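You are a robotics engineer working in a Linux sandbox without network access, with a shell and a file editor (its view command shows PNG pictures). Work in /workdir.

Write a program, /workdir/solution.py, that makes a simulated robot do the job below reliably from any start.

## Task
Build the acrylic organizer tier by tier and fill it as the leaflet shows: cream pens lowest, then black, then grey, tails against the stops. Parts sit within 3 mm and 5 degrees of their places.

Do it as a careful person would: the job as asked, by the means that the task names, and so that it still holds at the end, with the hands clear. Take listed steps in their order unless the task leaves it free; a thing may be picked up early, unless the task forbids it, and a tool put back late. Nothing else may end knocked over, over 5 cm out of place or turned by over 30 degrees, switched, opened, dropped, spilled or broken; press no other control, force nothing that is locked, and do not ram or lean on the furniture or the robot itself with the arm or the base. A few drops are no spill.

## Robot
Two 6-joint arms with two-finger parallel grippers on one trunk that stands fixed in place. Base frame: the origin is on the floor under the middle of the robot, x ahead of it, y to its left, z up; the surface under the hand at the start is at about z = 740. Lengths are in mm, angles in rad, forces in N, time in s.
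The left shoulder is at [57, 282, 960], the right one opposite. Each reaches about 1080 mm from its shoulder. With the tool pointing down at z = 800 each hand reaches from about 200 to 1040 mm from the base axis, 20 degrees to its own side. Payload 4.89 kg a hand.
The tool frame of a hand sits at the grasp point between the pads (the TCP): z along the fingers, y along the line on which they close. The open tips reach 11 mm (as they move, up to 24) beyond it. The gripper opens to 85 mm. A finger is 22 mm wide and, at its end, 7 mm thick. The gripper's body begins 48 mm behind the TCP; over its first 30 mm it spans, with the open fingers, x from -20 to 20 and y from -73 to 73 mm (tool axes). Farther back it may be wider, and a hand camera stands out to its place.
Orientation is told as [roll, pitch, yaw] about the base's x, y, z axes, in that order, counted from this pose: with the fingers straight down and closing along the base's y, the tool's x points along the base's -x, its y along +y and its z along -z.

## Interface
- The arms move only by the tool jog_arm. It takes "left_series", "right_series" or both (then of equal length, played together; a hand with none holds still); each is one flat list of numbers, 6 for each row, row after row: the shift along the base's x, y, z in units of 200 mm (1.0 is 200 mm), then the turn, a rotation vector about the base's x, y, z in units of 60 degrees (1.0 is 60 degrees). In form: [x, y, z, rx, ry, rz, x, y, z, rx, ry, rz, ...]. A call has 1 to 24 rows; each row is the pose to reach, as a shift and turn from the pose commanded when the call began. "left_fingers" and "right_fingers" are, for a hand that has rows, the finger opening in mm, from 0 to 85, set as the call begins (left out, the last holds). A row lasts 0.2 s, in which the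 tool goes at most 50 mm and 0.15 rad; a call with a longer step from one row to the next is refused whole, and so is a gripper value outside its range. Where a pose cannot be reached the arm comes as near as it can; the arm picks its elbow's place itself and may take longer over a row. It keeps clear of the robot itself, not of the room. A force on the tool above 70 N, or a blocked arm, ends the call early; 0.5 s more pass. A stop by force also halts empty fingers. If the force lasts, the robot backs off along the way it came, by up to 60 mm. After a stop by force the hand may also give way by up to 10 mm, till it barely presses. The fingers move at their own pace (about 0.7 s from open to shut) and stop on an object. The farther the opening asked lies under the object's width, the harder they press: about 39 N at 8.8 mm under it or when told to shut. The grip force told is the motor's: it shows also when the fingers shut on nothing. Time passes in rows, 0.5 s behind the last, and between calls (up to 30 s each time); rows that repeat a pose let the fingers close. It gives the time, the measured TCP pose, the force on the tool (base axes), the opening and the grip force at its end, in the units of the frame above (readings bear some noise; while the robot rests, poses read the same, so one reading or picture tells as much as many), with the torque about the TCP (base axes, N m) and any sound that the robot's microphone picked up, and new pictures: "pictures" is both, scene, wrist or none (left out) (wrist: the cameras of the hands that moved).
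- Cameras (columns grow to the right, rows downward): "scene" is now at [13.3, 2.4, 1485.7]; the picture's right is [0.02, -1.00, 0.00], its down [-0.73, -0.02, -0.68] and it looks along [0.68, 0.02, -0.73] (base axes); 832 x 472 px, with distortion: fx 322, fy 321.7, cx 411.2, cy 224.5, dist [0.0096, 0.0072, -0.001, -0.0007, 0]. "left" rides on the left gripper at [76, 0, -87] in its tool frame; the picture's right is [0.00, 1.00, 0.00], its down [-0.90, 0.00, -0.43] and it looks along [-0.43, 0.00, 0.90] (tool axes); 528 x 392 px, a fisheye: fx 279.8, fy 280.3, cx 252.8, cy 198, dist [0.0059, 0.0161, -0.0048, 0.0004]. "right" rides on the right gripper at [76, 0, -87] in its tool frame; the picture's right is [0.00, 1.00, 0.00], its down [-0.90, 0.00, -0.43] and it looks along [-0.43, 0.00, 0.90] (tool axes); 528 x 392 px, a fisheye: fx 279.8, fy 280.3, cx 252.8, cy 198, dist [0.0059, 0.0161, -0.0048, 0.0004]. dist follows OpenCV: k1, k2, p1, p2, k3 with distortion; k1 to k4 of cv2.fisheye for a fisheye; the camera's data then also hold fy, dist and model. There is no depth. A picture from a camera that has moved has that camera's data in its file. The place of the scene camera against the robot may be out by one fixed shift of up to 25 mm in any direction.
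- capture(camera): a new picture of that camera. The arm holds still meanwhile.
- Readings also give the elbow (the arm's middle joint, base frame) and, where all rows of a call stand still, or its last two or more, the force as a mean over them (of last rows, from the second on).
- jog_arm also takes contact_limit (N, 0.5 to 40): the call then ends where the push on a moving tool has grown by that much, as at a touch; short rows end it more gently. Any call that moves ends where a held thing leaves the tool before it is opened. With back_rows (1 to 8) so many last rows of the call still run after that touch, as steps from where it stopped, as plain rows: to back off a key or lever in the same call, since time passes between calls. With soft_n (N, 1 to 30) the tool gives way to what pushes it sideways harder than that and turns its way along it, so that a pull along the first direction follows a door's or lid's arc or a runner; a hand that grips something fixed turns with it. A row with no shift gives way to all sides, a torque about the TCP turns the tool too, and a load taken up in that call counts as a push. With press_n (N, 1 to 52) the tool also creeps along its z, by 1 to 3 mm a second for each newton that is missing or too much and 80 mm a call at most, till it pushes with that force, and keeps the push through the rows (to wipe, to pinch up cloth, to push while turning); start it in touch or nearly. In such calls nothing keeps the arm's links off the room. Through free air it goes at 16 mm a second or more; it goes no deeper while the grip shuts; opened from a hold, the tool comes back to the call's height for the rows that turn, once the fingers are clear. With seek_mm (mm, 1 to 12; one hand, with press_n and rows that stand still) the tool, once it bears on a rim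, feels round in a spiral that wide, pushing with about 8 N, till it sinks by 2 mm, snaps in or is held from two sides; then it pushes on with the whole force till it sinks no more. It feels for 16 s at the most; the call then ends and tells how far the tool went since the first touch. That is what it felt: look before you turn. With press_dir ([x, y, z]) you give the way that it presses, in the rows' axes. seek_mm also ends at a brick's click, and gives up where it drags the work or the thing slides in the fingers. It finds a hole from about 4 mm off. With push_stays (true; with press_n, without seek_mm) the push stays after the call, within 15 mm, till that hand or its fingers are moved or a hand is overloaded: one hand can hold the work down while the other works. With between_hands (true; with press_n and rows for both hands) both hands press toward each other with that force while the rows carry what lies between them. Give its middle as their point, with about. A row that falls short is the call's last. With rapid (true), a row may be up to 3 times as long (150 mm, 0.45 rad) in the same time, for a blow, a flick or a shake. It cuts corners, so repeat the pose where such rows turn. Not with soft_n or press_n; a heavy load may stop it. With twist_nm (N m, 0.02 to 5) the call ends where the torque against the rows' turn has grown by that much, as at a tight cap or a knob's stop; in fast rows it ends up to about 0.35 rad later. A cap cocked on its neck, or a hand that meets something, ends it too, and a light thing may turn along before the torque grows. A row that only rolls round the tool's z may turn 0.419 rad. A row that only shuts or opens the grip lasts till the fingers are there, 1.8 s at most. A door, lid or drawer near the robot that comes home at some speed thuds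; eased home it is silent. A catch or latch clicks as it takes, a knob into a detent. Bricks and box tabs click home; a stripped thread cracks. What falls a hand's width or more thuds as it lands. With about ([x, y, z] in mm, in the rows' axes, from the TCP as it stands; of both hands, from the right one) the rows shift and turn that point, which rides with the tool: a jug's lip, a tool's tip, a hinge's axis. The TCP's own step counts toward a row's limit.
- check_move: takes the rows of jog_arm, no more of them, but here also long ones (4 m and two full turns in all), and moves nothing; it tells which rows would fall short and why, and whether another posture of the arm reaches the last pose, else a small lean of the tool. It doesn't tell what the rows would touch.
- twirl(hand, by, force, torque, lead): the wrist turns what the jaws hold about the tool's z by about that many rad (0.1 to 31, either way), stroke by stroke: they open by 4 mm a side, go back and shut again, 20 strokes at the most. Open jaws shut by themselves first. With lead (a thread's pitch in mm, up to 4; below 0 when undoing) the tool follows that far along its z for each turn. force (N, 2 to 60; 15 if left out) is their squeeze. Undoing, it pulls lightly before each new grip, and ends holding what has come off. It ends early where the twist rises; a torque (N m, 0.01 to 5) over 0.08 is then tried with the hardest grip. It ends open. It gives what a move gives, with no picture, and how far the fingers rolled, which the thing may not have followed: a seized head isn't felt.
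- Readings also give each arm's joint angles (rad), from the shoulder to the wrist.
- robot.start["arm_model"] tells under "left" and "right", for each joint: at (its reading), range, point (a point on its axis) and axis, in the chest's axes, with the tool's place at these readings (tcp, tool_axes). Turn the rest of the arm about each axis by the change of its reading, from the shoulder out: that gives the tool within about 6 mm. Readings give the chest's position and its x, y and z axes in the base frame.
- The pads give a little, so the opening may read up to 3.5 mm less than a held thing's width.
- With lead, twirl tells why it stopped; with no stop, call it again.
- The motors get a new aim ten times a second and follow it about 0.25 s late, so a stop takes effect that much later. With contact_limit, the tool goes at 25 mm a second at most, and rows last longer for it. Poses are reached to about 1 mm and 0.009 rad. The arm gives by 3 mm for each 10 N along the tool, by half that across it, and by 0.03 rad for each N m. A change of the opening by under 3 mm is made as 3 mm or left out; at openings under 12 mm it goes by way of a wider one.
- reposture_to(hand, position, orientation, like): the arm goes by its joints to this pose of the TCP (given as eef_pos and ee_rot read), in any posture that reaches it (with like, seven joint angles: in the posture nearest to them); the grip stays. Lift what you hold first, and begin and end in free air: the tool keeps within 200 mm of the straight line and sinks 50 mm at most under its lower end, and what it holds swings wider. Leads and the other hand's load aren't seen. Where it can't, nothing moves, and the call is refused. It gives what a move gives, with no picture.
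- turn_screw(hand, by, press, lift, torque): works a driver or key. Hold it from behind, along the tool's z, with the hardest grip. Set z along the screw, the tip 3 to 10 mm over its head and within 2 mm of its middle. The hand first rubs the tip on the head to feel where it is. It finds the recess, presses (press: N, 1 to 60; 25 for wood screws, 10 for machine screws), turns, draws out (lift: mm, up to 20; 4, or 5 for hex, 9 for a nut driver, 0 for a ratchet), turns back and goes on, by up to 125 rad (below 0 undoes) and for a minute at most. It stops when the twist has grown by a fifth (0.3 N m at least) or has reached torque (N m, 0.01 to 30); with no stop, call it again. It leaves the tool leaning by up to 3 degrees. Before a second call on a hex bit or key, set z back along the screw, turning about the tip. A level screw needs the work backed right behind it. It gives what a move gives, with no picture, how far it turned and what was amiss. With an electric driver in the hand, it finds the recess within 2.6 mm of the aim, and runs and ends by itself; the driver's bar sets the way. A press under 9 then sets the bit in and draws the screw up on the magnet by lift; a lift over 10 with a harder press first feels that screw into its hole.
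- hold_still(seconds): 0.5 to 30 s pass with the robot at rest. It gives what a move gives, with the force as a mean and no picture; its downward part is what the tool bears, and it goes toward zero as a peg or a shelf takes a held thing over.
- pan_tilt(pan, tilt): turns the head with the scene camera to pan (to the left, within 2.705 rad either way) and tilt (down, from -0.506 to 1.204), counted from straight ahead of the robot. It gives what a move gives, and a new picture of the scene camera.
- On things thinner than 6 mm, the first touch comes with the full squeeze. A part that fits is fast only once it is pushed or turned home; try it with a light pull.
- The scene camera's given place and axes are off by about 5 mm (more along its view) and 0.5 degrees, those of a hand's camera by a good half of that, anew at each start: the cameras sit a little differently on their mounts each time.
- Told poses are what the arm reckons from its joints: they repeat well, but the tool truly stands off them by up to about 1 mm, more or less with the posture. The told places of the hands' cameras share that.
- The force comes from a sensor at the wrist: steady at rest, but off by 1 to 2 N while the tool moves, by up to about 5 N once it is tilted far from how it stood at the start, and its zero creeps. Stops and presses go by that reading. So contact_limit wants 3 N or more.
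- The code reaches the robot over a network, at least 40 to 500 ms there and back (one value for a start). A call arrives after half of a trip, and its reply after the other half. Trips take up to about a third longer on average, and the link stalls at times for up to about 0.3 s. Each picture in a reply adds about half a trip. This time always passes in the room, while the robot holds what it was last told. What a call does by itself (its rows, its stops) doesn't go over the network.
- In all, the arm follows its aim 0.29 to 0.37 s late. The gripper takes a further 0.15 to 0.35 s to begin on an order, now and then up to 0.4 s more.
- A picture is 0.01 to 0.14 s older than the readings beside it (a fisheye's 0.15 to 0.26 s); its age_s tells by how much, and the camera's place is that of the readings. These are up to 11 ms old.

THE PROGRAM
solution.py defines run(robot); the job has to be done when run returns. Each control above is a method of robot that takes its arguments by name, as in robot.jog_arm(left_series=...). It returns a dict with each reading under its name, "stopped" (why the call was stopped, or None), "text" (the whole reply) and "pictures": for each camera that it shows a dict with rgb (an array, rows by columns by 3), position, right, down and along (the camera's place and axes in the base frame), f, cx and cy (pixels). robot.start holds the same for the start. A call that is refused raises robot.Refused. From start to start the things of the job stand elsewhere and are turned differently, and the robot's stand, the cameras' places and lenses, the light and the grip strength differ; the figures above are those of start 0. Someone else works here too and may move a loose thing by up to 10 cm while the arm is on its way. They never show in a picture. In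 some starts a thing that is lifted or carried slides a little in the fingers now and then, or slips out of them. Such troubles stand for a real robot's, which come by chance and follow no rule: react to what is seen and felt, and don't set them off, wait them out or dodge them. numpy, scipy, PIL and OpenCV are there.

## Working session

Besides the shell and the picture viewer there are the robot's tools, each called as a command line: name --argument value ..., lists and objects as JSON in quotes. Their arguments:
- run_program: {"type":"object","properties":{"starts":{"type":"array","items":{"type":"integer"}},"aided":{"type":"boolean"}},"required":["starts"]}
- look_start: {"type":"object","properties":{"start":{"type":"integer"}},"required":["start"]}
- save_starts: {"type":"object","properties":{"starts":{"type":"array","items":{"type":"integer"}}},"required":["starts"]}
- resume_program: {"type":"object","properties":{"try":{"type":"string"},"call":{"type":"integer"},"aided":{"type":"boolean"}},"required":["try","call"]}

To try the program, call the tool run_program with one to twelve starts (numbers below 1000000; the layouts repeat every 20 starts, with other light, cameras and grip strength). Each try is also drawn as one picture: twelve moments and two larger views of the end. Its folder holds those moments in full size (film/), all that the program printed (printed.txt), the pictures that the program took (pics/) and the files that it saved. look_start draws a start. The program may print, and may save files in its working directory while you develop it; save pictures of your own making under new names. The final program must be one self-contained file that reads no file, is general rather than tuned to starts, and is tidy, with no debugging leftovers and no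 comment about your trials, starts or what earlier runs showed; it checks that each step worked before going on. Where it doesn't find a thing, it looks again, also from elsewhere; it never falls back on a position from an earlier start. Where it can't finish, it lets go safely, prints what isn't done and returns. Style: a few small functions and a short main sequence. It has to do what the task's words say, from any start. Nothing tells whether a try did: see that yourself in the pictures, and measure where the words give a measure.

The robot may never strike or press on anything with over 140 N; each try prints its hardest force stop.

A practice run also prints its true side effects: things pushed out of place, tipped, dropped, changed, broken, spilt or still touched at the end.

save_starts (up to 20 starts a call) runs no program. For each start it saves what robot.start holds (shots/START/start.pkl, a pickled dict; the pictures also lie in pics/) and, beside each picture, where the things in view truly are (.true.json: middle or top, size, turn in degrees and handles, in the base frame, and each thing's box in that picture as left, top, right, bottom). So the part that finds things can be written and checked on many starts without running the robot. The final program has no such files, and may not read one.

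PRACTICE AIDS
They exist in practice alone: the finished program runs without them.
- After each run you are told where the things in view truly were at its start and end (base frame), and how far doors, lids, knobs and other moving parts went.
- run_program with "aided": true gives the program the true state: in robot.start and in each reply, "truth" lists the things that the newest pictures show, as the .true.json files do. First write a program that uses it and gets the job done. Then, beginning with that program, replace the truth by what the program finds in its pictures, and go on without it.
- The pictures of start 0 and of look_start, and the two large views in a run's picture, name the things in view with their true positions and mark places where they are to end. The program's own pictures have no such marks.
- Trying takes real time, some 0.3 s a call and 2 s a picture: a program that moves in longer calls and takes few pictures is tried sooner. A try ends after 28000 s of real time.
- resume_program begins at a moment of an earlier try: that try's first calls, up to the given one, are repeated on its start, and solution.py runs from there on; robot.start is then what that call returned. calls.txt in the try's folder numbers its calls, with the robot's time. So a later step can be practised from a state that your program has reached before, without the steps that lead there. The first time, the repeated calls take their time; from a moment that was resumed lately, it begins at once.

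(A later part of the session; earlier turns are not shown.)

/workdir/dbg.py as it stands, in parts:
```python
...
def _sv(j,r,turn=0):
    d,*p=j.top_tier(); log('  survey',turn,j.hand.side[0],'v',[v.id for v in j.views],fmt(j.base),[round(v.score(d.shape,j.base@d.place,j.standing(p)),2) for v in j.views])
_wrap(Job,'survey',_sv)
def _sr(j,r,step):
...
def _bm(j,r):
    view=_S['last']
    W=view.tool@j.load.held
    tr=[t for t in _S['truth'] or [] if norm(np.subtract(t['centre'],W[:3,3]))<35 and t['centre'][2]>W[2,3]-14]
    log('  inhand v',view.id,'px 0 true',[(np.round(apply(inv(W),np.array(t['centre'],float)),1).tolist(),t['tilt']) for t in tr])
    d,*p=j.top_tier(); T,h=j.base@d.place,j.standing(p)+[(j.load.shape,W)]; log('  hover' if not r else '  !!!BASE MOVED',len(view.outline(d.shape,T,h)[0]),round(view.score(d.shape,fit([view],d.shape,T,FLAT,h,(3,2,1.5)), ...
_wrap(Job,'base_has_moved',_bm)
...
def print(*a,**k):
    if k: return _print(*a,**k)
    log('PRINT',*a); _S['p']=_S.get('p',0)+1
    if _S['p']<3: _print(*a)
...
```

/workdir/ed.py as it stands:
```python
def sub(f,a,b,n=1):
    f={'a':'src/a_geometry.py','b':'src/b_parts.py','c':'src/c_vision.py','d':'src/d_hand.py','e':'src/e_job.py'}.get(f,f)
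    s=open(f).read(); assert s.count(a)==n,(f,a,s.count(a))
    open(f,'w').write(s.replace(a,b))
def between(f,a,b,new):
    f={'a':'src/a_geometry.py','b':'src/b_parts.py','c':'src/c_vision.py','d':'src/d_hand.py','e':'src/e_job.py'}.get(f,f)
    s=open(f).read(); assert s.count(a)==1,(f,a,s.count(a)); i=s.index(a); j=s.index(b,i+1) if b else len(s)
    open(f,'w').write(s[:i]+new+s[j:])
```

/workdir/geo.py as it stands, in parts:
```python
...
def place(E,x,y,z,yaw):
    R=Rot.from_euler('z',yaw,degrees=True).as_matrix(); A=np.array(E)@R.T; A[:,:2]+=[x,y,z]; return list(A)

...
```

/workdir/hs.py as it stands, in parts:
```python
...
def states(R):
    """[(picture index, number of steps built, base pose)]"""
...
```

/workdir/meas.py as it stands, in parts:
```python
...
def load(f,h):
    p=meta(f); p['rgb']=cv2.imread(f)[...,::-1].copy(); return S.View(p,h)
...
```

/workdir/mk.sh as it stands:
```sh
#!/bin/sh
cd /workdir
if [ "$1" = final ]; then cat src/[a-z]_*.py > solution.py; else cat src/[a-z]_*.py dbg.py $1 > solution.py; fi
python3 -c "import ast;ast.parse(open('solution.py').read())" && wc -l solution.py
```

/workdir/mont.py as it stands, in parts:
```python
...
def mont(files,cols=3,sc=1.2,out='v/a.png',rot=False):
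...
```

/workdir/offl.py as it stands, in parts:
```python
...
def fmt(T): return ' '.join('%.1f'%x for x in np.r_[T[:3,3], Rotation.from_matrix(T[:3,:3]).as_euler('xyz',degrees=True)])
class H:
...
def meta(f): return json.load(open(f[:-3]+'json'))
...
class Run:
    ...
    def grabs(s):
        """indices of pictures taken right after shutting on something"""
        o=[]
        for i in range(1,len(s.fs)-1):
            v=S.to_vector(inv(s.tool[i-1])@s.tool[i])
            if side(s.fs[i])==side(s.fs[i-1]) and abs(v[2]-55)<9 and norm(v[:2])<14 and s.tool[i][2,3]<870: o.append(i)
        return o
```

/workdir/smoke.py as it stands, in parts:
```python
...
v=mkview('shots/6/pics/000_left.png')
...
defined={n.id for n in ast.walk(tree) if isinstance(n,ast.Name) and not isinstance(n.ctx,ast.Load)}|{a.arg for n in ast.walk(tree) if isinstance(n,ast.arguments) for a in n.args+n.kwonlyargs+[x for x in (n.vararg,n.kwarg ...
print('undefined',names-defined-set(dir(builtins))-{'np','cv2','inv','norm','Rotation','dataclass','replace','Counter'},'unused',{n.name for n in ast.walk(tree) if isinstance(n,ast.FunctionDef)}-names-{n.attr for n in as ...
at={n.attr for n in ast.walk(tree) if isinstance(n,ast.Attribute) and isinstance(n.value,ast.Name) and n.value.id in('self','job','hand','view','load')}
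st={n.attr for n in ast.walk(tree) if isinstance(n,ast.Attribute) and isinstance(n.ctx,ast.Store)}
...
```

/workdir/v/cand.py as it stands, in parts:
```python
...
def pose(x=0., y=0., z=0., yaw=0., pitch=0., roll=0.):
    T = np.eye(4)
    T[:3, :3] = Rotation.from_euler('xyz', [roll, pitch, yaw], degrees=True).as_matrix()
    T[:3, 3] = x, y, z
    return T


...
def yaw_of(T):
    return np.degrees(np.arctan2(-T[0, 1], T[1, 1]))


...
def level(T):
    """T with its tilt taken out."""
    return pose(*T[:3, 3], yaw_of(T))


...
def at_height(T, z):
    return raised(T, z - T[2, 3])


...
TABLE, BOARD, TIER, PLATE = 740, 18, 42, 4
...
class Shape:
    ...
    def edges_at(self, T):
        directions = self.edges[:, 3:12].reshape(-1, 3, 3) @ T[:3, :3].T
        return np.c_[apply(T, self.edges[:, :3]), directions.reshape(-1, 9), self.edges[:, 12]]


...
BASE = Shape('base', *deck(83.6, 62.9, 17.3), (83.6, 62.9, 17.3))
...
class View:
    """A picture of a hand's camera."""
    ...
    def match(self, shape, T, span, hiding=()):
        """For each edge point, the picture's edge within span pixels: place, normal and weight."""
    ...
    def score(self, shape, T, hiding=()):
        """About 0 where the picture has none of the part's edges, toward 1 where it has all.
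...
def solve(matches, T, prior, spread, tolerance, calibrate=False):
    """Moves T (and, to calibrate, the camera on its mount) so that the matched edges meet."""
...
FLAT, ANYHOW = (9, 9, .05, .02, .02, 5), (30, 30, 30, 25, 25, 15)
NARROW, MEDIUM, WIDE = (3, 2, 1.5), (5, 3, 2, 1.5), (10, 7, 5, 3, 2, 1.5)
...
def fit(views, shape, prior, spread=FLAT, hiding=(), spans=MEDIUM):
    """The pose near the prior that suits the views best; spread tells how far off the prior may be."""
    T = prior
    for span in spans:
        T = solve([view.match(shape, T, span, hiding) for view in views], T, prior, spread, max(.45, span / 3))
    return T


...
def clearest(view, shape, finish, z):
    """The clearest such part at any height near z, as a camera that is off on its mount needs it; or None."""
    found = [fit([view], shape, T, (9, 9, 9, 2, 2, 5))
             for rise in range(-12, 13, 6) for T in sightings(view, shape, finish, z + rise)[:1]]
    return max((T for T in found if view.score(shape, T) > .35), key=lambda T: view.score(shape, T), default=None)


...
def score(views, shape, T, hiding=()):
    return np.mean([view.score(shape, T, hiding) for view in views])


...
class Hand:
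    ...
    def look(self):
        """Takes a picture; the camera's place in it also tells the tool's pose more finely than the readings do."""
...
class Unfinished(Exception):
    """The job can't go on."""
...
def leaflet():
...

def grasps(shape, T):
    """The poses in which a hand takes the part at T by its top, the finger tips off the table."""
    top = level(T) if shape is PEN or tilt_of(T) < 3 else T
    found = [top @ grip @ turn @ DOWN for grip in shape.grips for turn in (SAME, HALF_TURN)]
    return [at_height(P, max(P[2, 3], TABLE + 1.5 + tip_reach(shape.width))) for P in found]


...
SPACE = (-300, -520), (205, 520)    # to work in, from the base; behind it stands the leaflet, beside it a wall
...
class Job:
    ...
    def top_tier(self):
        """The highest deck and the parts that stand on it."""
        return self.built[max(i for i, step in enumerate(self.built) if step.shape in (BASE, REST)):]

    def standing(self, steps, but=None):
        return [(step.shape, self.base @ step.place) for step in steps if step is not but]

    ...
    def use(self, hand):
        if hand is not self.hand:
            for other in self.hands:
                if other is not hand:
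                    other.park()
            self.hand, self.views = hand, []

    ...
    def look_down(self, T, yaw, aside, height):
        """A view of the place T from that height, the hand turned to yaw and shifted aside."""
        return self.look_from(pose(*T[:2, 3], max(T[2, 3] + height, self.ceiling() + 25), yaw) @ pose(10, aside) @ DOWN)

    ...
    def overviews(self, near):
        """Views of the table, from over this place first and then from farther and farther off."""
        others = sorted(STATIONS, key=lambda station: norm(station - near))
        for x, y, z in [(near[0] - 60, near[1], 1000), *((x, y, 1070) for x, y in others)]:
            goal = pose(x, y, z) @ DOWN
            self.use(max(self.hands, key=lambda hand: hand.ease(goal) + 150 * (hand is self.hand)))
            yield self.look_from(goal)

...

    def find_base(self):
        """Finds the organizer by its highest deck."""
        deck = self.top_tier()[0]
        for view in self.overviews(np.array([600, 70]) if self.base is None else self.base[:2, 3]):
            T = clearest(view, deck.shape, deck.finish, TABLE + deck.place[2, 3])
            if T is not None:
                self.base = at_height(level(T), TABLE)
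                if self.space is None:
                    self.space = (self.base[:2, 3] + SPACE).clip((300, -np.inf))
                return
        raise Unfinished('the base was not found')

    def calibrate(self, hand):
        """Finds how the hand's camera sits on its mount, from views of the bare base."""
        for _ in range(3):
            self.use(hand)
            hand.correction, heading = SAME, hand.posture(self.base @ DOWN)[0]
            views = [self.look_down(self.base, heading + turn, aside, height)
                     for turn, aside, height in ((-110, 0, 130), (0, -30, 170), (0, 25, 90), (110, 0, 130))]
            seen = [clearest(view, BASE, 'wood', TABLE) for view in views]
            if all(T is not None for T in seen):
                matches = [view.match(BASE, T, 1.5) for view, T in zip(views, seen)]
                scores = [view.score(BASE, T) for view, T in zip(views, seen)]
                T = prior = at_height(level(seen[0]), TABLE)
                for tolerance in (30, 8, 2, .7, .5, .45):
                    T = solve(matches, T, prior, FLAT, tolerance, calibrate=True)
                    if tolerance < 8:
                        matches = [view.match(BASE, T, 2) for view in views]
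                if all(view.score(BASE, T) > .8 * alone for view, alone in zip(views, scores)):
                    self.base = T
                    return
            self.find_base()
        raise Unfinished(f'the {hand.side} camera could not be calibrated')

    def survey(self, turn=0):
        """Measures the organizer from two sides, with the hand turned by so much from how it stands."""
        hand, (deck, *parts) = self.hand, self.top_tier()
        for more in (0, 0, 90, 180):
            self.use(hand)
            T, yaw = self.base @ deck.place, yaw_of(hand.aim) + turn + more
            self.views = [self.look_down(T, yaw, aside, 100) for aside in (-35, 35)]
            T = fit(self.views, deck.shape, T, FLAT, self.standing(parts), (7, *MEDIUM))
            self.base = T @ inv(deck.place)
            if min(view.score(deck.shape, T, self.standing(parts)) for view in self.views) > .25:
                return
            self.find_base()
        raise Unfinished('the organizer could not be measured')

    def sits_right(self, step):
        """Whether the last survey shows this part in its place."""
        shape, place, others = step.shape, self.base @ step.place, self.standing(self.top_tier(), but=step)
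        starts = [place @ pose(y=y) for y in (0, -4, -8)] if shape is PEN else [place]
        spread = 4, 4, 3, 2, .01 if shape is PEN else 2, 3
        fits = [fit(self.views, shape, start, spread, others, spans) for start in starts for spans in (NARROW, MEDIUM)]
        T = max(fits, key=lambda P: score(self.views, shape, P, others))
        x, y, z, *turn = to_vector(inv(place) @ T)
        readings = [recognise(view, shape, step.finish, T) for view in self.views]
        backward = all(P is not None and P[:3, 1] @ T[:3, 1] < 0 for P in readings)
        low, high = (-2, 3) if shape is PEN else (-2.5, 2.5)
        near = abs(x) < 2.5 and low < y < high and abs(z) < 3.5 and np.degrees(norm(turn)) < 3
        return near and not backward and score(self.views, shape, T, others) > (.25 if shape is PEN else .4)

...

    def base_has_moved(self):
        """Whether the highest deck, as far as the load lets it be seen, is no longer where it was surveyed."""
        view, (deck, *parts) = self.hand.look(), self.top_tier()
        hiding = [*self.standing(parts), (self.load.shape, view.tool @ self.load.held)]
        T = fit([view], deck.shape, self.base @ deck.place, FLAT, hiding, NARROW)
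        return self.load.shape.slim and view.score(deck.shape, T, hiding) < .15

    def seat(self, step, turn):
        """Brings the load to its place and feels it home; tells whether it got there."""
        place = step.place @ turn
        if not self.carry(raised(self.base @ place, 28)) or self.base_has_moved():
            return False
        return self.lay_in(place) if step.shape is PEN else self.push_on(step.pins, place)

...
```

```bash
cd /workdir && cat > /tmp/e1.py <<'EOF'
from ed import *
sub('e','''def grasps(shape, T):''','''def together(steps):
    """The parts of these steps as one shape, in the frame of the base."""
    return Shape('tier', np.vstack([step.shape.edges_at(step.place) for step in steps]))


def grasps(shape, T):''')
between('e','    def find_base(self):','    def calibrate(self','''    def find_base(self):
        """Looks for the organizer by its highest deck; a pen rest far from where it stood is a loose one."""
        deck = self.top_tier()[0]
        for view in self.overviews(np.array([600, 70]) if self.base is None else self.base[:2, 3]):
            T = clearest(view, deck.shape, deck.finish, TABLE + deck.place[2, 3])
            if T is not None and (deck.shape is BASE or norm((T - self.base)[:2, 3]) < 130):
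                self.base = at_height(level(T), TABLE)
                if self.space is None:
                    self.space = (self.base[:2, 3] + SPACE).clip((300, -np.inf))
                return
        if self.base is None:
            raise Unfinished('the base was not found')

''')
between('e','    def survey(self, turn=0):','    def sits_right(self','''    def measure(self, turn):
        """Measures the highest tier from two sides, with the hand turned by so much; tells whether it was seen."""
        tier, yaw = self.top_tier(), yaw_of(self.hand.aim) + turn
        deck, whole, hiding = tier[0], together(tier), self.standing(tier)
        self.views = [self.look_down(self.base @ deck.place, yaw, aside, 100) for aside in (-35, 35)]
        T = fit(self.views, whole, self.base, FLAT, hiding, (7, *MEDIUM))
        seen = min(view.score(whole, T, hiding) for view in self.views) > .3
        if seen:
            self.base = fit(self.views, deck.shape, T @ deck.place, FLAT, hiding[1:], NARROW) @ inv(deck.place)
        return seen

    def survey(self, turn=0):
        """Measures the organizer, and looks for it anew if it isn't where it stood."""
        hand = self.hand
        for _ in range(3):
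            if self.measure(turn) or self.measure(90):
                return
            self.find_base()
            self.use(hand)
        raise Unfinished('the organizer could not be measured')

''')
between('e','    def base_has_moved(self):','    def seat(self','''    def base_has_moved(self):
        """Whether the highest tier, as far as the load lets it be seen, is no longer where it was surveyed."""
        view, tier = self.hand.look(), self.top_tier()
        hiding = [*self.standing(tier), (self.load.shape, view.tool @ self.load.held)]
        T = fit([view], together(tier), self.base, FLAT, hiding, NARROW)
        return self.load.shape.slim and view.score(together(tier), T, hiding) < .15

''')
sub('dbg.py',"[round(v.score(d.shape,j.base@d.place,j.standing(p)),2) for v in j.views])\n_wrap(Job,'survey',_sv)","[round(v.score(d.shape,j.base@d.place,j.standing(p)),2) for v in j.views],[round(v.score(together([d,*p]),j.base,j.standing([d,*p])),2) for v in j.views],'' if r else '!!!NOT SEEN')\n_wrap(Job,'measure',_sv)")
sub('dbg.py',"round(view.score(d.shape,fit([view],d.shape,T,FLAT,h,(3,2,1.5)),h),2),j.load.shape.name)","round(view.score(d.shape,fit([view],d.shape,T,FLAT,h,(3,2,1.5)),h),2),round(view.score(together([d,*p]),fit([view],together([d,*p]),j.base,FLAT,h+j.standing([d]),NARROW),h+j.standing([d])),2),j.load.shape.name)")
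sub('smoke.py',"'Counter'}","'Counter','product'}")
EOF
python3 /tmp/e1.py 2>&1 || PYTHONPATH=. python3 /tmp/e1.py; ./mk.sh final && cp solution.py v/cand.py && awk 'length>120' solution.py; python3 smoke.py
cat > r9.py <<'EOF'
from hs import *
from multiprocessing import Pool
def one(d):
    R=Run(d); st=states(R); G=R.grabs(); steps=S.leaflet(); out=[]; rng=np.random.default_rng(0)
    for (i0,n0,_,b0),(i1,n1,_,b1) in zip(st,st[1:]):
        if n1!=n0+1 or not steps[n0].shape.slim: continue
        s=steps[n0]; g=[g for g in G if i0<g<i1][-1]
        w=R.view(g+1,12); tt=tier(n0); deck=tt[0]
        cands=[inv(s.shape.grips[0]@t@S.DOWN) for t in (S.SAME,S.HALF_TURN)]
        k=int(np.argmax([(w.tool@c)[:3,1]@b0[:3,1] for c in cands])); held=cands[k]
        W=S.together(tt); r=[]
        a=rng.uniform(0,6.28); rr=rng.uniform(10,80)
        for B in (b0,b0@S.pose(rr*np.cos(a),rr*np.sin(a))):
            hid=[(p.shape,B@p.place) for p in tt]+[(s.shape,w.tool@held)]
            r.append(w.score(deck.shape,S.fit([w],deck.shape,B@deck.place,S.FLAT,hid[1:],S.NARROW),hid[1:]))
            r.append(w.score(W,S.fit([w],W,B,S.FLAT,hid,S.NARROW),hid))
        out.append((*r,int(d[-4:]),n0))
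    return out
if __name__=='__main__':
    A=[]
    with Pool(2) as p:
        for r in p.imap(one,sorted(sum([glob.glob(f'runs/{a}*') for a in sys.argv[1:]],[]))): A+=r
    A=np.array(A); np.set_printoptions(suppress=True)
    for j,n in enumerate(('deck','whole','deck moved','whole moved')): print(n,np.percentile(A[:,j],[0,1,5,25,50,75,95,99,100]).round(2))
    print(A[np.argsort(A[:,1])[:6]].round(2))
EOF
SOL=v/cand.py python3 r9.py 023 025 027
```

```text
1112 solution.py
base [566.77, 161.95, 747.35, 0.31, -0.45, -89.42]
rail [(664, 296, 0.72), (525, 296, 0.61)] 3.3
riser [(665, 333, 0.74), (526, 369, 0.72), (665, 369, 0.7), (526, 333, 0.63)] 3.5
pen rest [(526, 478, 0.55), (664, 478, 0.54)] 1.7
pen [] 4.3
undefined set() unused {'__init__', 'run'}
attrs? set()
deck [0.05 0.23 0.36 0.53 0.63 0.69 0.77 0.8  0.83]
whole [0.2  0.3  0.41 0.56 0.65 0.71 0.78 0.81 0.83]
deck moved [0.   0.   0.   0.   0.   0.   0.14 0.18 0.21]
whole moved [0.   0.   0.   0.   0.   0.   0.14 0.2  0.23]
[[   0.14    0.2     0.      0.   5006.     17.  ]
 [   0.24    0.23    0.      0.   5014.     17.  ]
 [   0.23    0.27    0.      0.   6022.     17.  ]
 [   0.23    0.28    0.      0.   5009.     17.  ]
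 [   0.05    0.3     0.      0.   6022.     10.  ]
 [   0.24    0.31    0.      0.   6021.     12.  ]]
```

```bash
cd /workdir && python3 -c "
from ed import *
sub('e','view.score(together(tier), T, hiding) < .15','view.score(together(tier), T, hiding) < .1')" && ./mk.sh && cat gains.py
```

```text
1207 solution.py
import cv2,numpy as np,glob,re,sys
o={}
for d in glob.glob('runs/*')+glob.glob('shots/*'):
    n=int(re.search(r'(\d+)$',d).group(1))
    try: ims=[cv2.imread(glob.glob(f'{d}/pics/000_{s}.png')[0]) for s in('left','right')]
    except Exception: continue
    if d.startswith('runs') and len(glob.glob(d+'/pics/*.png'))<100: continue
    o[n]=[((im/255.)**2.2).mean() for im in ims]+[d[0]]
a=np.array([v[:2] for v in o.values()]); print(len(o),np.percentile(a,[0,2,10,50,90,98,100]).round(3),'corr',np.corrcoef(np.log(a.T))[0,1].round(2))
f=lambda ks:' '.join('%d%s(%.2f %.2f)'%(k,o[k][2],*o[k][:2]) for k in ks)
print('max',f(sorted(o,key=lambda k:-max(o[k][:2]))[:14]))
print('both',f(sorted(o,key=lambda k:-min(o[k][:2]))[:8]))
print('dark',f(sorted(o,key=lambda k:min(o[k][:2]))[:10]))
```

save_starts --starts '[7020,7021,7022,7023,7024,7025,7026,7027,7028,7029,7030,7031,7032,7033,7034,7035,7036,7037,7038,7039]'

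```text
shots/7020: start.pkl, pics/000_scene.true.json, pics/000_right.true.json, pics/000_left.true.json
shots/7021: start.pkl, pics/000_scene.true.json, pics/000_right.true.json, pics/000_left.true.json
shots/7022: start.pkl, pics/000_scene.true.json, pics/000_right.true.json, pics/000_left.true.json
shots/7023: start.pkl, pics/000_scene.true.json, pics/000_right.true.json, pics/000_left.true.json
shots/7024: start.pkl, pics/000_scene.true.json, pics/000_right.true.json, pics/000_left.true.json
shots/7025: start.pkl, pics/000_scene.true.json, pics/000_right.true.json, pics/000_left.true.json
shots/7026: start.pkl, pics/000_scene.true.json, pics/000_right.true.json, pics/000_left.true.json
shots/7027: start.pkl, pics/000_scene.true.json, pics/000_right.true.json, pics/000_left.true.json
shots/7028: start.pkl, pics/000_scene.true.json, pics/000_right.true.json, pics/000_left.true.json
shots/7029: start.pkl, pics/000_scene.true.json, pics/000_right.true.json, pics/000_left.true.json
shots/7030: start.pkl, pics/000_scene.true.json, pics/000_right.true.json, pics/000_left.true.json
shots/7031: start.pkl, pics/000_scene.true.json, pics/000_right.true.json, pics/000_left.true.json
shots/7032: start.pkl, pics/000_scene.true.json, pics/000_right.true.json, pics/000_left.true.json
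shots/7033: start.pkl, pics/000_scene.true.json, pics/000_right.true.json, pics/000_left.true.json
shots/7034: start.pkl, pics/000_scene.true.json, pics/000_right.true.json, pics/000_left.true.json
shots/7035: start.pkl, pics/000_scene.true.json, pics/000_right.true.json, pics/000_left.true.json
shots/7036: start.pkl, pics/000_scene.true.json, pics/000_right.true.json, pics/000_left.true.json
shots/7037: start.pkl, pics/000_scene.true.json, pics/000_right.true.json, pics/000_left.true.json
shots/7038: start.pkl, pics/000_scene.true.json, pics/000_right.true.json, pics/000_left.true.json
shots/7039: start.pkl, pics/000_scene.true.json, pics/000_right.true.json, pics/000_left.true.json
```

save_starts --starts '[7040,7041,7042,7043,7044,7045,7046,7047,7048,7049,7050,7051,7052,7053,7054,7055,7056,7057,7058,7059]'

```text
shots/7040: start.pkl, pics/000_scene.true.json, pics/000_right.true.json, pics/000_left.true.json
shots/7041: start.pkl, pics/000_scene.true.json, pics/000_right.true.json, pics/000_left.true.json
shots/7042: start.pkl, pics/000_scene.true.json, pics/000_right.true.json, pics/000_left.true.json
shots/7043: start.pkl, pics/000_scene.true.json, pics/000_right.true.json, pics/000_left.true.json
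shots/7044: start.pkl, pics/000_scene.true.json, pics/000_right.true.json, pics/000_left.true.json
shots/7045: start.pkl, pics/000_scene.true.json, pics/000_right.true.json, pics/000_left.true.json
shots/7046: start.pkl, pics/000_scene.true.json, pics/000_right.true.json, pics/000_left.true.json
shots/7047: start.pkl, pics/000_scene.true.json, pics/000_right.true.json, pics/000_left.true.json
shots/7048: start.pkl, pics/000_scene.true.json, pics/000_right.true.json, pics/000_left.true.json
shots/7049: start.pkl, pics/000_scene.true.json, pics/000_right.true.json, pics/000_left.true.json
shots/7050: start.pkl, pics/000_scene.true.json, pics/000_right.true.json, pics/000_left.true.json
shots/7051: start.pkl, pics/000_scene.true.json, pics/000_right.true.json, pics/000_left.true.json
shots/7052: start.pkl, pics/000_scene.true.json, pics/000_right.true.json, pics/000_left.true.json
shots/7053: start.pkl, pics/000_scene.true.json, pics/000_right.true.json, pics/000_left.true.json
shots/7054: start.pkl, pics/000_scene.true.json, pics/000_right.true.json, pics/000_left.true.json
shots/7055: start.pkl, pics/000_scene.true.json, pics/000_right.true.json, pics/000_left.true.json
shots/7056: start.pkl, pics/000_scene.true.json, pics/000_right.true.json, pics/000_left.true.json
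shots/7057: start.pkl, pics/000_scene.true.json, pics/000_right.true.json, pics/000_left.true.json
shots/7058: start.pkl, pics/000_scene.true.json, pics/000_right.true.json, pics/000_left.true.json
shots/7059: start.pkl, pics/000_scene.true.json, pics/000_right.true.json, pics/000_left.true.json
```

```bash
cd /workdir && python3 gains.py
```

```text
160 [0.099 0.156 0.209 0.28  0.384 0.456 0.546] corr 0.5
max 7001s(0.27 0.55) 6021r(0.50 0.28) 7043s(0.49 0.42) 7039s(0.48 0.28) 7021s(0.47 0.46) 104r(0.46 0.37) 5015r(0.45 0.29) 7044s(0.45 0.40) 7010s(0.41 0.45) 5009r(0.36 0.44) 6022r(0.31 0.44) 7059s(0.42 0.34) 7049s(0.36 0.42) 7036s(0.42 0.41)
both 7021s(0.47 0.46) 7043s(0.49 0.42) 7036s(0.42 0.41) 7010s(0.41 0.45) 7044s(0.45 0.40) 3004r(0.39 0.40) 7003s(0.39 0.38) 5005r(0.38 0.38)
dark 4012r(0.39 0.10) 4017r(0.18 0.11) 5007r(0.14 0.22) 3007r(0.16 0.14) 6017r(0.15 0.17) 6026r(0.15 0.23) 16s(0.18 0.15) 4023r(0.17 0.25) 7023s(0.25 0.17) 4016r(0.21 0.18)
```

run_program --starts '[6021,7021,7043,7039,7044,4012]'

```text
start 6021: the program ran to its end; ended at 1097 s after 585 calls; force stops 0; side effects: none; picture: runs/030_start6021/film.png
truly, at the start (base frame, mm): organizer base middle [506.0, 180.0, 760.0], turned 23.0 degrees; sign pen middle [450.0, -131.0, 756.0], turned 87.0 degrees; sign pen middle [610.0, -56.0, 756.0], turned -93.0 degrees; sign pen middle [602.0, -196.0, 756.0], turned 87.0 degrees; sign pen middle [453.0, -75.0, 756.0], turned 87.0 degrees; acrylic riser middle [482.0, 411.0, 769.0], turned -89.0 degrees; acrylic riser middle [618.0, 412.0, 769.0], turned -89.0 degrees; acrylic pen rest middle [481.0, 519.0, 757.0], turned -89.0 degrees; technical pen middle [455.0, -47.0, 756.0], turned 87.0 degrees; technical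 pen middle [607.0, -112.0, 756.0], turned 87.0 degrees; technical pen middle [448.0, -159.0, 756.0], turned -93.0 degrees; technical pen middle [604.0, -168.0, 756.0], turned 87.0 degrees; acrylic riser middle [483.0, 375.0, 769.0], turned -89.0 degrees; acrylic riser middle [619.0, 376.0, 769.0], turned -89.0 degrees; acrylic pen rest middle [617.0, 520.0, 757.0], turned -89.0 degrees; calligraphy pen middle [451.0, -103.0, 756.0], turned 87.0 degrees
truly, at the end (base frame, mm): organizer base middle [505.0, 180.0, 760.0], turned 23.0 degrees; sign pen middle [524.0, 168.0, 776.0], turned -154.0 degrees; sign pen middle [500.0, 158.0, 776.0], turned -150.0 degrees; sign pen middle [549.0, 178.0, 776.0], turned -157.0 degrees; sign pen middle [476.0, 147.0, 776.0], turned -153.0 degrees; acrylic riser middle [569.0, 208.0, 825.0], turned -157.0 degrees; acrylic riser middle [441.0, 153.0, 825.0], turned -157.0 degrees; acrylic pen rest middle [504.0, 180.0, 851.0], turned 23.0 degrees; technical pen middle [476.0, 148.0, 818.0], turned -158.0 degrees; technical pen middle [501.0, 158.0, 818.0], turned -158.0 degrees; technical pen middle [524.0, 168.0, 818.0], turned -157.0 degrees; technical pen middle [549.0, 178.0, 818.0], turned -158.0 degrees; acrylic riser middle [441.0, 152.0, 783.0], turned -157.0 degrees; acrylic riser middle [570.0, 207.0, 783.0], turned -157.0 degrees; acrylic pen rest middle [505.0, 180.0, 809.0], turned 23.0 degrees; calligraphy pen middle [476.0, 148.0, 860.0], turned -156.0 degrees

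start 7021: the program ran to its end; ended at 1286 s after 561 calls; force stops 0; side effects: none; picture: runs/030_start7021/film.png
truly, at the start (base frame, mm): organizer base middle [506.0, 180.0, 760.0], turned 23.0 degrees; sign pen middle [450.0, -131.0, 756.0], turned 87.0 degrees; sign pen middle [610.0, -56.0, 756.0], turned -93.0 degrees; sign pen middle [602.0, -196.0, 756.0], turned 87.0 degrees; sign pen middle [453.0, -75.0, 756.0], turned 87.0 degrees; acrylic riser middle [482.0, 411.0, 769.0], turned -89.0 degrees; acrylic riser middle [618.0, 412.0, 769.0], turned -89.0 degrees; acrylic pen rest middle [481.0, 519.0, 757.0], turned -89.0 degrees; technical pen middle [455.0, -47.0, 756.0], turned 87.0 degrees; technical pen middle [607.0, -112.0, 756.0], turned 87.0 degrees; technical pen middle [448.0, -159.0, 756.0], turned -93.0 degrees; technical pen middle [604.0, -168.0, 756.0], turned 87.0 degrees; acrylic riser middle [483.0, 375.0, 769.0], turned -89.0 degrees; acrylic riser middle [619.0, 376.0, 769.0], turned -89.0 degrees; acrylic pen rest middle [617.0, 520.0, 757.0], turned -89.0 degrees; calligraphy pen middle [451.0, -103.0, 756.0], turned 87.0 degrees
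truly, at the end (base frame, mm): organizer base middle [506.0, 180.0, 760.0], turned 23.0 degrees; sign pen middle [525.0, 168.0, 776.0], turned -156.0 degrees; sign pen middle [501.0, 158.0, 776.0], turned -155.0 degrees; sign pen middle [549.0, 178.0, 776.0], turned -157.0 degrees; sign pen middle [477.0, 147.0, 776.0], turned -157.0 degrees; acrylic riser middle [569.0, 207.0, 825.0], turned -157.0 degrees; acrylic riser middle [441.0, 151.0, 825.0], turned -157.0 degrees; acrylic pen rest middle [505.0, 179.0, 851.0], turned 23.0 degrees; technical pen middle [477.0, 147.0, 818.0], turned -157.0 degrees; technical pen middle [500.0, 157.0, 818.0], turned -156.0 degrees; technical pen middle [524.0, 168.0, 818.0], turned -155.0 degrees; technical pen middle [548.0, 178.0, 818.0], turned -156.0 degrees; acrylic riser middle [441.0, 152.0, 783.0], turned -157.0 degrees; acrylic riser middle [570.0, 207.0, 783.0], turned -157.0 degrees; acrylic pen rest middle [505.0, 180.0, 809.0], turned 23.0 degrees; calligraphy pen middle [477.0, 147.0, 860.0], turned -156.0 degrees

start 7043: the program ran to its end; ended at 1328 s after 569 calls; force stops 0; side effects: none; picture: runs/030_start7043/film.png
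truly, at the start (base frame, mm): organizer base middle [476.0, 123.0, 760.0], turned -76.0 degrees; sign pen middle [452.0, -169.0, 756.0], turned 86.0 degrees; sign pen middle [613.0, -96.0, 756.0], turned -94.0 degrees; sign pen middle [603.0, -236.0, 756.0], turned 86.0 degrees; sign pen middle [456.0, -113.0, 756.0], turned 86.0 degrees; acrylic riser middle [456.0, 377.0, 769.0], turned -95.0 degrees; acrylic riser middle [591.0, 364.0, 769.0], turned -95.0 degrees; acrylic pen rest middle [465.0, 484.0, 757.0], turned -95.0 degrees; technical pen middle [458.0, -85.0, 756.0], turned 86.0 degrees; technical pen middle [609.0, -152.0, 756.0], turned 86.0 degrees; technical pen middle [450.0, -197.0, 756.0], turned -94.0 degrees; technical pen middle [605.0, -208.0, 756.0], turned 86.0 degrees; acrylic riser middle [452.0, 341.0, 769.0], turned -95.0 degrees; acrylic riser middle [588.0, 329.0, 769.0], turned -95.0 degrees; acrylic pen rest middle [601.0, 472.0, 757.0], turned -95.0 degrees; calligraphy pen middle [454.0, -141.0, 756.0], turned 86.0 degrees
truly, at the end (base frame, mm): organizer base middle [476.0, 125.0, 760.0], turned -76.0 degrees; sign pen middle [461.0, 108.0, 776.0], turned 106.0 degrees; sign pen middle [455.0, 133.0, 776.0], turned 105.0 degrees; sign pen middle [468.0, 83.0, 776.0], turned 104.0 degrees; sign pen middle [449.0, 158.0, 776.0], turned 105.0 degrees; acrylic riser middle [494.0, 58.0, 825.0], turned 104.0 degrees; acrylic riser middle [460.0, 194.0, 825.0], turned 104.0 degrees; acrylic pen rest middle [477.0, 126.0, 851.0], turned -76.0 degrees; technical pen middle [450.0, 159.0, 818.0], turned 103.0 degrees; technical pen middle [456.0, 134.0, 818.0], turned 108.0 degrees; technical pen middle [462.0, 108.0, 818.0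], turned 108.0 degrees; technical pen middle [469.0, 83.0, 818.0], turned 104.0 degrees; acrylic riser middle [460.0, 193.0, 783.0], turned 104.0 degrees; acrylic riser middle [493.0, 57.0, 783.0], turned 104.0 degrees; acrylic pen rest middle [477.0, 126.0, 809.0], turned -76.0 degrees; calligraphy pen middle [451.0, 159.0, 860.0], turned 107.0 degrees

start 7039: the program ran to its end; ended at 1125 s after 597 calls; force stops 0; side effects: none; picture: runs/030_start7039/film.png
truly, at the start (base frame, mm): organizer base middle [561.0, 198.0, 760.0], turned -172.0 degrees; sign pen middle [501.0, -100.0, 756.0], turned 89.0 degrees; sign pen middle [658.0, -17.0, 756.0], turned -91.0 degrees; sign pen middle [657.0, -157.0, 756.0], turned 89.0 degrees; sign pen middle [502.0, -44.0, 756.0], turned 89.0 degrees; acrylic riser middle [527.0, 417.0, 769.0], turned -90.0 degrees; acrylic riser middle [663.0, 417.0, 769.0], turned -90.0 degrees; acrylic pen rest middle [527.0, 525.0, 757.0], turned -90.0 degrees; technical pen middle [502.0, -16.0, 756.0], turned 89.0 degrees; technical pen middle [658.0, -73.0, 756.0], turned 89.0 degrees; technical pen middle [501.0, -128.0, 756.0], turned -91.0 degrees; technical pen middle [657.0, -129.0, 756.0], turned 89.0 degrees; acrylic riser middle [527.0, 381.0, 769.0], turned -90.0 degrees; acrylic riser middle [663.0, 381.0, 769.0], turned -90.0 degrees; acrylic pen rest middle [663.0, 525.0, 757.0], turned -90.0 degrees; calligraphy pen middle [502.0, -72.0, 756.0], turned 89.0 degrees
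truly, at the end (base frame, mm): organizer base middle [562.0, 197.0, 760.0], turned -172.0 degrees; sign pen middle [573.0, 217.0, 776.0], turned 10.0 degrees; sign pen middle [548.0, 214.0, 776.0], turned 8.0 degrees; sign pen middle [521.0, 210.0, 776.0], turned 8.0 degrees; sign pen middle [598.0, 221.0, 776.0], turned 11.0 degrees; acrylic riser middle [632.0, 207.0, 825.0], turned 8.0 degrees; acrylic riser middle [494.0, 187.0, 825.0], turned 8.0 degrees; acrylic pen rest middle [564.0, 196.0, 851.0], turned -172.0 degrees; technical pen middle [599.0, 220.0, 818.0], turned 7.0 degrees; technical pen middle [574.0, 216.0, 818.0], turned 9.0 degrees; technical pen middle [548.0, 213.0, 818.0], turned 12.0 degrees; technical pen middle [522.0, 209.0, 818.0], turned 8.0 degrees; acrylic riser middle [632.0, 206.0, 783.0], turned 8.0 degrees; acrylic riser middle [493.0, 187.0, 783.0], turned 8.0 degrees; acrylic pen rest middle [563.0, 196.0, 809.0], turned -172.0 degrees; calligraphy pen middle [548.0, 213.0, 860.0], turned 12.0 degrees

start 7044: the program ran to its end; ended at 1270 s after 584 calls; force stops 0; side effects: none; picture: runs/030_start7044/film.png
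truly, at the start (base frame, mm): organizer base middle [463.0, -33.0, 760.0], turned -34.0 degrees; sign pen middle [405.0, -326.0, 756.0], turned 89.0 degrees; sign pen middle [562.0, -244.0, 756.0], turned -91.0 degrees; sign pen middle [561.0, -384.0, 756.0], turned 89.0 degrees; sign pen middle [406.0, -270.0, 756.0], turned 89.0 degrees; acrylic riser middle [427.0, 217.0, 769.0], turned -90.0 degrees; acrylic riser middle [563.0, 217.0, 769.0], turned -90.0 degrees; acrylic pen rest middle [427.0, 325.0, 757.0], turned -90.0 degrees; technical pen middle [406.0, -242.0, 756.0], turned 89.0 degrees; technical pen middle [562.0, -300.0, 756.0], turned 89.0 degrees; technical pen middle [405.0, -354.0, 756.0], turned -91.0 degrees; technical pen middle [561.0, -356.0, 756.0], turned 89.0 degrees; acrylic riser middle [427.0, 181.0, 769.0], turned -90.0 degrees; acrylic riser middle [563.0, 181.0, 769.0], turned -90.0 degrees; acrylic pen rest middle [563.0, 325.0, 757.0], turned -90.0 degrees; calligraphy pen middle [406.0, -298.0, 756.0], turned 89.0 degrees
truly, at the end (base frame, mm): organizer base middle [462.0, -32.0, 760.0], turned -34.0 degrees; sign pen middle [462.0, -54.0, 776.0], turned 148.0 degrees; sign pen middle [441.0, -40.0, 776.0], turned 149.0 degrees; sign pen middle [484.0, -69.0, 776.0], turned 145.0 degrees; sign pen middle [420.0, -25.0, 776.0], turned 146.0 degrees; acrylic riser middle [520.0, -71.0, 783.0], turned 146.0 degrees; acrylic riser middle [520.0, -70.0, 825.0], turned 146.0 degrees; acrylic pen rest middle [462.0, -31.0, 809.0], turned -34.0 degrees; technical pen middle [420.0, -25.0, 818.0], turned 146.0 degrees; technical pen middle [442.0, -39.0, 818.0], turned 148.0 degrees; technical pen middle [462.0, -53.0, 818.0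], turned 149.0 degrees; technical pen middle [485.0, -68.0, 818.0], turned 144.0 degrees; acrylic riser middle [404.0, 8.0, 783.0], turned 146.0 degrees; acrylic riser middle [404.0, 8.0, 825.0], turned 146.0 degrees; acrylic pen rest middle [462.0, -30.0, 851.0], turned -34.0 degrees; calligraphy pen middle [420.0, -24.0, 860.0], turned 148.0 degrees

start 4012: the program ran to its end; ended at 226 s after 45 calls; force stops 0; side effects: none; picture: runs/030_start4012/film.png
truly, at the start (base frame, mm): organizer base middle [539.0, 38.0, 760.0], turned 19.0 degrees; sign pen middle [472.0, -195.0, 756.0], turned 90.0 degrees; sign pen middle [628.0, -112.0, 756.0], turned -90.0 degrees; sign pen middle [627.0, -252.0, 756.0], turned 90.0 degrees; sign pen middle [472.0, -139.0, 756.0], turned 90.0 degrees; acrylic riser middle [449.0, 309.0, 769.0], turned -96.0 degrees; acrylic riser middle [585.0, 295.0, 769.0], turned -96.0 degrees; acrylic pen rest middle [461.0, 417.0, 757.0], turned -96.0 degrees; technical pen middle [472.0, -111.0, 756.0], turned 90.0 degrees; technical pen middle [628.0, -168.0, 756.0], turned 90.0 degrees; technical pen middle [472.0, -223.0, 756.0], turned -90.0 degrees; technical pen middle [628.0, -224.0, 756.0], turned 90.0 degrees; acrylic riser middle [446.0, 273.0, 769.0], turned -96.0 degrees; acrylic riser middle [581.0, 259.0, 769.0], turned -96.0 degrees; acrylic pen rest middle [596.0, 402.0, 757.0], turned -96.0 degrees; calligraphy pen middle [472.0, -167.0, 756.0], turned 90.0 degrees
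truly, at the end (base frame, mm): organizer base middle [539.0, 38.0, 760.0], turned 19.0 degrees; sign pen middle [472.0, -195.0, 756.0], turned 90.0 degrees; sign pen middle [628.0, -112.0, 756.0], turned -90.0 degrees; sign pen middle [627.0, -252.0, 756.0], turned 90.0 degrees; sign pen middle [472.0, -139.0, 756.0], turned 90.0 degrees; acrylic riser middle [449.0, 309.0, 769.0], turned -96.0 degrees; acrylic riser middle [585.0, 295.0, 769.0], turned -96.0 degrees; acrylic pen rest middle [461.0, 417.0, 757.0], turned -96.0 degrees; technical pen middle [472.0, -111.0, 756.0], turned 90.0 degrees; technical pen middle [628.0, -168.0, 756.0], turned 90.0 degrees; technical pen middle [472.0, -223.0, 756.0], turned -90.0 degrees; technical pen middle [628.0, -224.0, 756.0], turned 90.0 degrees; acrylic riser middle [446.0, 273.0, 769.0], turned -96.0 degrees; acrylic riser middle [581.0, 259.0, 769.0], turned -96.0 degrees; acrylic pen rest middle [596.0, 402.0, 757.0], turned -96.0 degrees; calligraphy pen middle [472.0, -167.0, 756.0], turned 90.0 degrees
Stopped: the right camera could not be calibrated.
Not done: cream pen at [-39. -19.  36.] on the base.
```

View /workdir/runs/030_start6021/film.png

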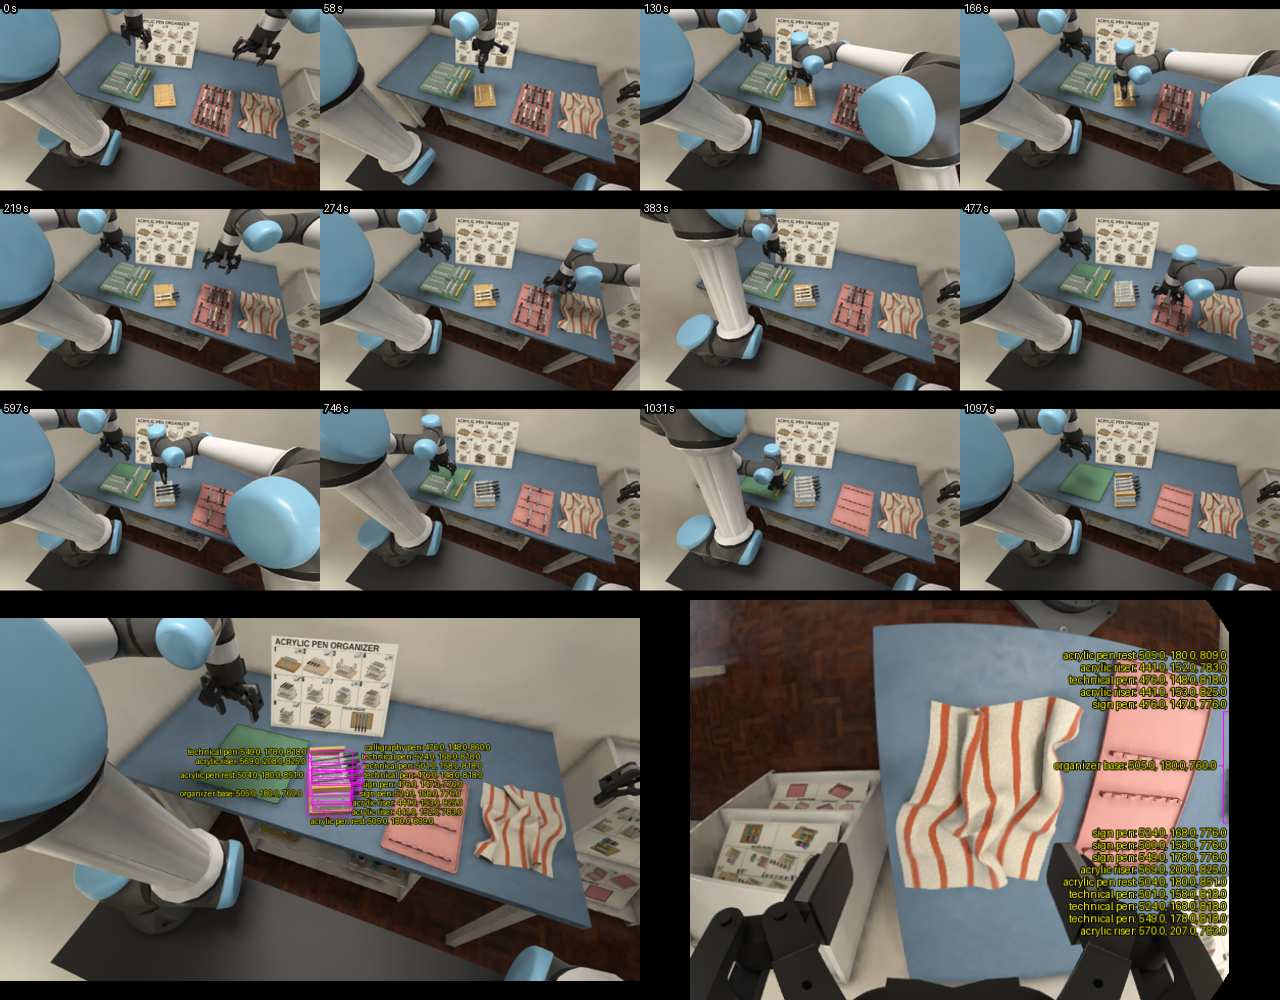

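```bash
cd /workdir && python3 summ.py 030 200; cat runs/030_start4012/log.txt | cut -c1-200 | head -20; ls runs/030_start4012/pics | grep png; python3 - <<'EOF'
import json
t=json.load(open('shots/7021/pics/000_right.true.json'))
print([x for x in (t if isinstance(t,list) else t.get('things',t)) if 'pen' in x['name']][:3])
EOF
```

```text
== 030_start4012 installs 0 ['  226 END real 363']
     43 s PRINT Stopped: the right camera could not be calibrated.
   NOT DONE 20
== 030_start6021 installs 20 [' 1097 END real 854']
    171 s4 seat -0.9 -0.2 1.8 -0.1 -0.1 0.2 11.9 F [0.4 0.8 1.5] stops 5
== 030_start7021 installs 20 [' 1285 END real 882']
== 030_start7039 installs 20 [' 1125 END real 871']
    478 s15 !!!SITS NOT 14 pen -0.5 -3.0 0.1 0.3 0.0 -0.1 [0.77, 0.47]
    588 s19 seat 0.3 0.2 1.1 -0.1 0.1 0.6 12.0 F [-0.5 -0.5  0.5] stops 2
== 030_start7043 installs 20 [' 1327 END real 915']
== 030_start7044 installs 20 [' 1269 END real 884']
   3     5 BASE 538.0 36.4 740.0 0.0 0.0 18.4
  11    30 CALIB left 538.5 37.9 740.0 0.0 0.0 18.3 | 0.5 -0.6 -0.9 -0.3 0.0 0.3
  23   107 BASE 533.0 37.2 740.0 0.0 0.0 18.9
  33   160 BASE 532.8 37.2 740.0 0.0 0.0 18.9
  43   213 BASE 532.6 37.2 740.0 0.0 0.0 18.8
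  43   213 PRINT Stopped: the right camera could not be calibrated.
  44   226 PRINT Not done: cream pen at [-39. -19.  36.] on the base.
  44   226 PRINT Not done: cream pen at [-13. -19.  36.] on the base.
  44   226 PRINT Not done: cream pen at [ 13. -19.  36.] on the base.
  44   226 PRINT Not done: cream pen at [ 39. -19.  36.] on the base.
  44   226 PRINT Not done: acrylic riser at [-70.   0.  18.] on the base.
  44   226 PRINT Not done: acrylic riser at [70.  0. 18.] on the base.
  44   226 PRINT Not done: acrylic pen rest at [ 0.  0. 56.] on the base.
  44   226 PRINT Not done: black pen at [-39. -19.  78.] on the base.
  44   226 PRINT Not done: black pen at [-13. -19.  78.] on the base.
  44   226 PRINT Not done: black pen at [ 13. -19.  78.] on the base.
  44   226 PRINT Not done: black pen at [ 39. -19.  78.] on the base.
  44   226 PRINT Not done: acrylic riser at [-70.   0.  60.] on the base.
  44   226 PRINT Not done: acrylic riser at [70.  0. 60.] on the base.
  44   226 PRINT Not done: acrylic pen rest at [ 0.  0. 98.] on the base.
000_left.png
000_right.png
000_scene.png
003_left.png
007_left.png
009_left.png
012_left.png
014_left.png
020_right.png
022_right.png
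025_right.png
027_right.png
030_right.png
033_right.png
035_right.png
037_right.png
040_right.png
043_right.png
046_right.png
048_right.png
050_right.png
053_right.png
056_right.png
059_scene.png
[{'name': 'sign pen', 'centre': [450.0, -131.0, 756.0], 'size': [12.0, 12.0, 138.0], 'yaw': 87.0, 'tilt': 90, 'foot_top_z': [750.0, 762.0], 'box': [226, 8, 239, 102]}, {'name': 'sign pen', 'centre': [610.0, -56.0, 756.0], 'size': [12.0, 12.0, 138.0], 'yaw': -93.0, 'tilt': 90, 'foot_top_z': [750.0, 762.0], 'box': [274, 116, 291, 202]}, {'name': 'sign pen', 'centre': [602.0, -196.0, 756.0], 'size': [12.0, 12.0, 138.0], 'yaw': 87.0, 'tilt': 90, 'foot_top_z': [750.0, 762.0], 'box': [186, 112, 199, 197]}]
```

```bash
cd /workdir && cat mont.py; cat > s1.py <<'EOF'
from offl import *
from mont import mont
d='runs/030_start4012'; fs=sorted([f for f in glob.glob(d+'/pics/*_right.png') if '/000_' not in f],key=num)
h=H()
def V(f):
    p=meta(f); p['rgb']=cv2.imread(f)[...,::-1].copy(); return S.View(p,h)
ims=[]
for k in (0,5,10):
    h.correction=np.eye(4); views=[V(f) for f in fs[k:k+4]]
    seen=[S.clearest(v,S.BASE,'wood',740) for v in views]
    for v,T,f in zip(views,seen,fs[k:]):
        print(f[-13:],None if T is None else (fmt(T),round(v.score(S.BASE,T),2)),round(v.grain,1))
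        if k==0: ims.append(cv2.imread(f))
    if all(T is not None for T in seen):
        matches=[v.match(S.BASE,T,1.5) for v,T in zip(views,seen)]
        T=prior=S.at_height(S.level(seen[0]),740)
        for tol in (30,8,2,.7,.5,.45):
            T=S.solve(matches,T,prior,S.FLAT,tol,calibrate=True)
            if tol<8: matches=[v.match(S.BASE,T,2) for v in views]
        print(fmt(T),fmt(h.correction),[round(v.score(S.BASE,T),2) for v in views])
mont(ims,2,1,out='v/a.png')
EOF
SOL=v/cand.py python3 s1.py
```

```text
import sys,cv2,numpy as np
def mont(files,cols=3,sc=1.2,out='v/a.png',rot=False):
    ims=[]
    for f in files:
        im=cv2.imread(f) if isinstance(f,str) else f
        if rot: im=im[::-1,::-1].copy()
        im=cv2.resize(im,None,fx=sc,fy=sc,interpolation=cv2.INTER_CUBIC)
        if isinstance(f,str): cv2.putText(im,f.split('/')[-1][:-4],(3,14),0,0.5,(0,255,255),1)
        ims.append(im)
    H=max(i.shape[0] for i in ims); W=max(i.shape[1] for i in ims)
    ims=[np.pad(i,((0,H-i.shape[0]),(0,W-i.shape[1]),(0,0))) for i in ims]
    while len(ims)%cols: ims.append(ims[0]*0)
    cv2.imwrite(out,np.vstack([np.hstack(ims[i:i+cols]) for i in range(0,len(ims),cols)]))
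if __name__=='__main__':
    mont(sys.argv[5:],int(sys.argv[2]),float(sys.argv[3]),sys.argv[1],int(sys.argv[4]))
020_right.png ('538.9 43.1 736.3 0.0 0.3 18.9', 0.75) 3.8
022_right.png ('533.4 34.3 736.3 -0.1 0.3 18.8', 0.68) 4.1
025_right.png None 3.9
027_right.png None 4.1
033_right.png ('538.9 43.1 736.2 0.0 0.2 18.9', 0.76) 3.9
035_right.png ('533.6 34.3 736.4 -0.2 0.4 18.8', 0.68) 4.1
037_right.png ('533.7 35.0 736.8 -0.2 0.4 18.8', 0.74) 3.9
040_right.png ('543.8 32.6 736.8 -0.3 -0.2 18.9', 0.77) 4.2
539.4 37.2 740.0 0.0 0.0 18.7 -2.0 5.7 -0.6 -0.3 0.3 0.3 [0.76, 0.68, 0.74, 0.77]
046_right.png ('538.8 43.3 736.0 0.0 0.3 18.9', 0.75) 3.9
048_right.png ('533.5 34.2 736.5 -0.2 0.4 18.8', 0.67) 4.2
050_right.png None 3.8
053_right.png None 4.2
```

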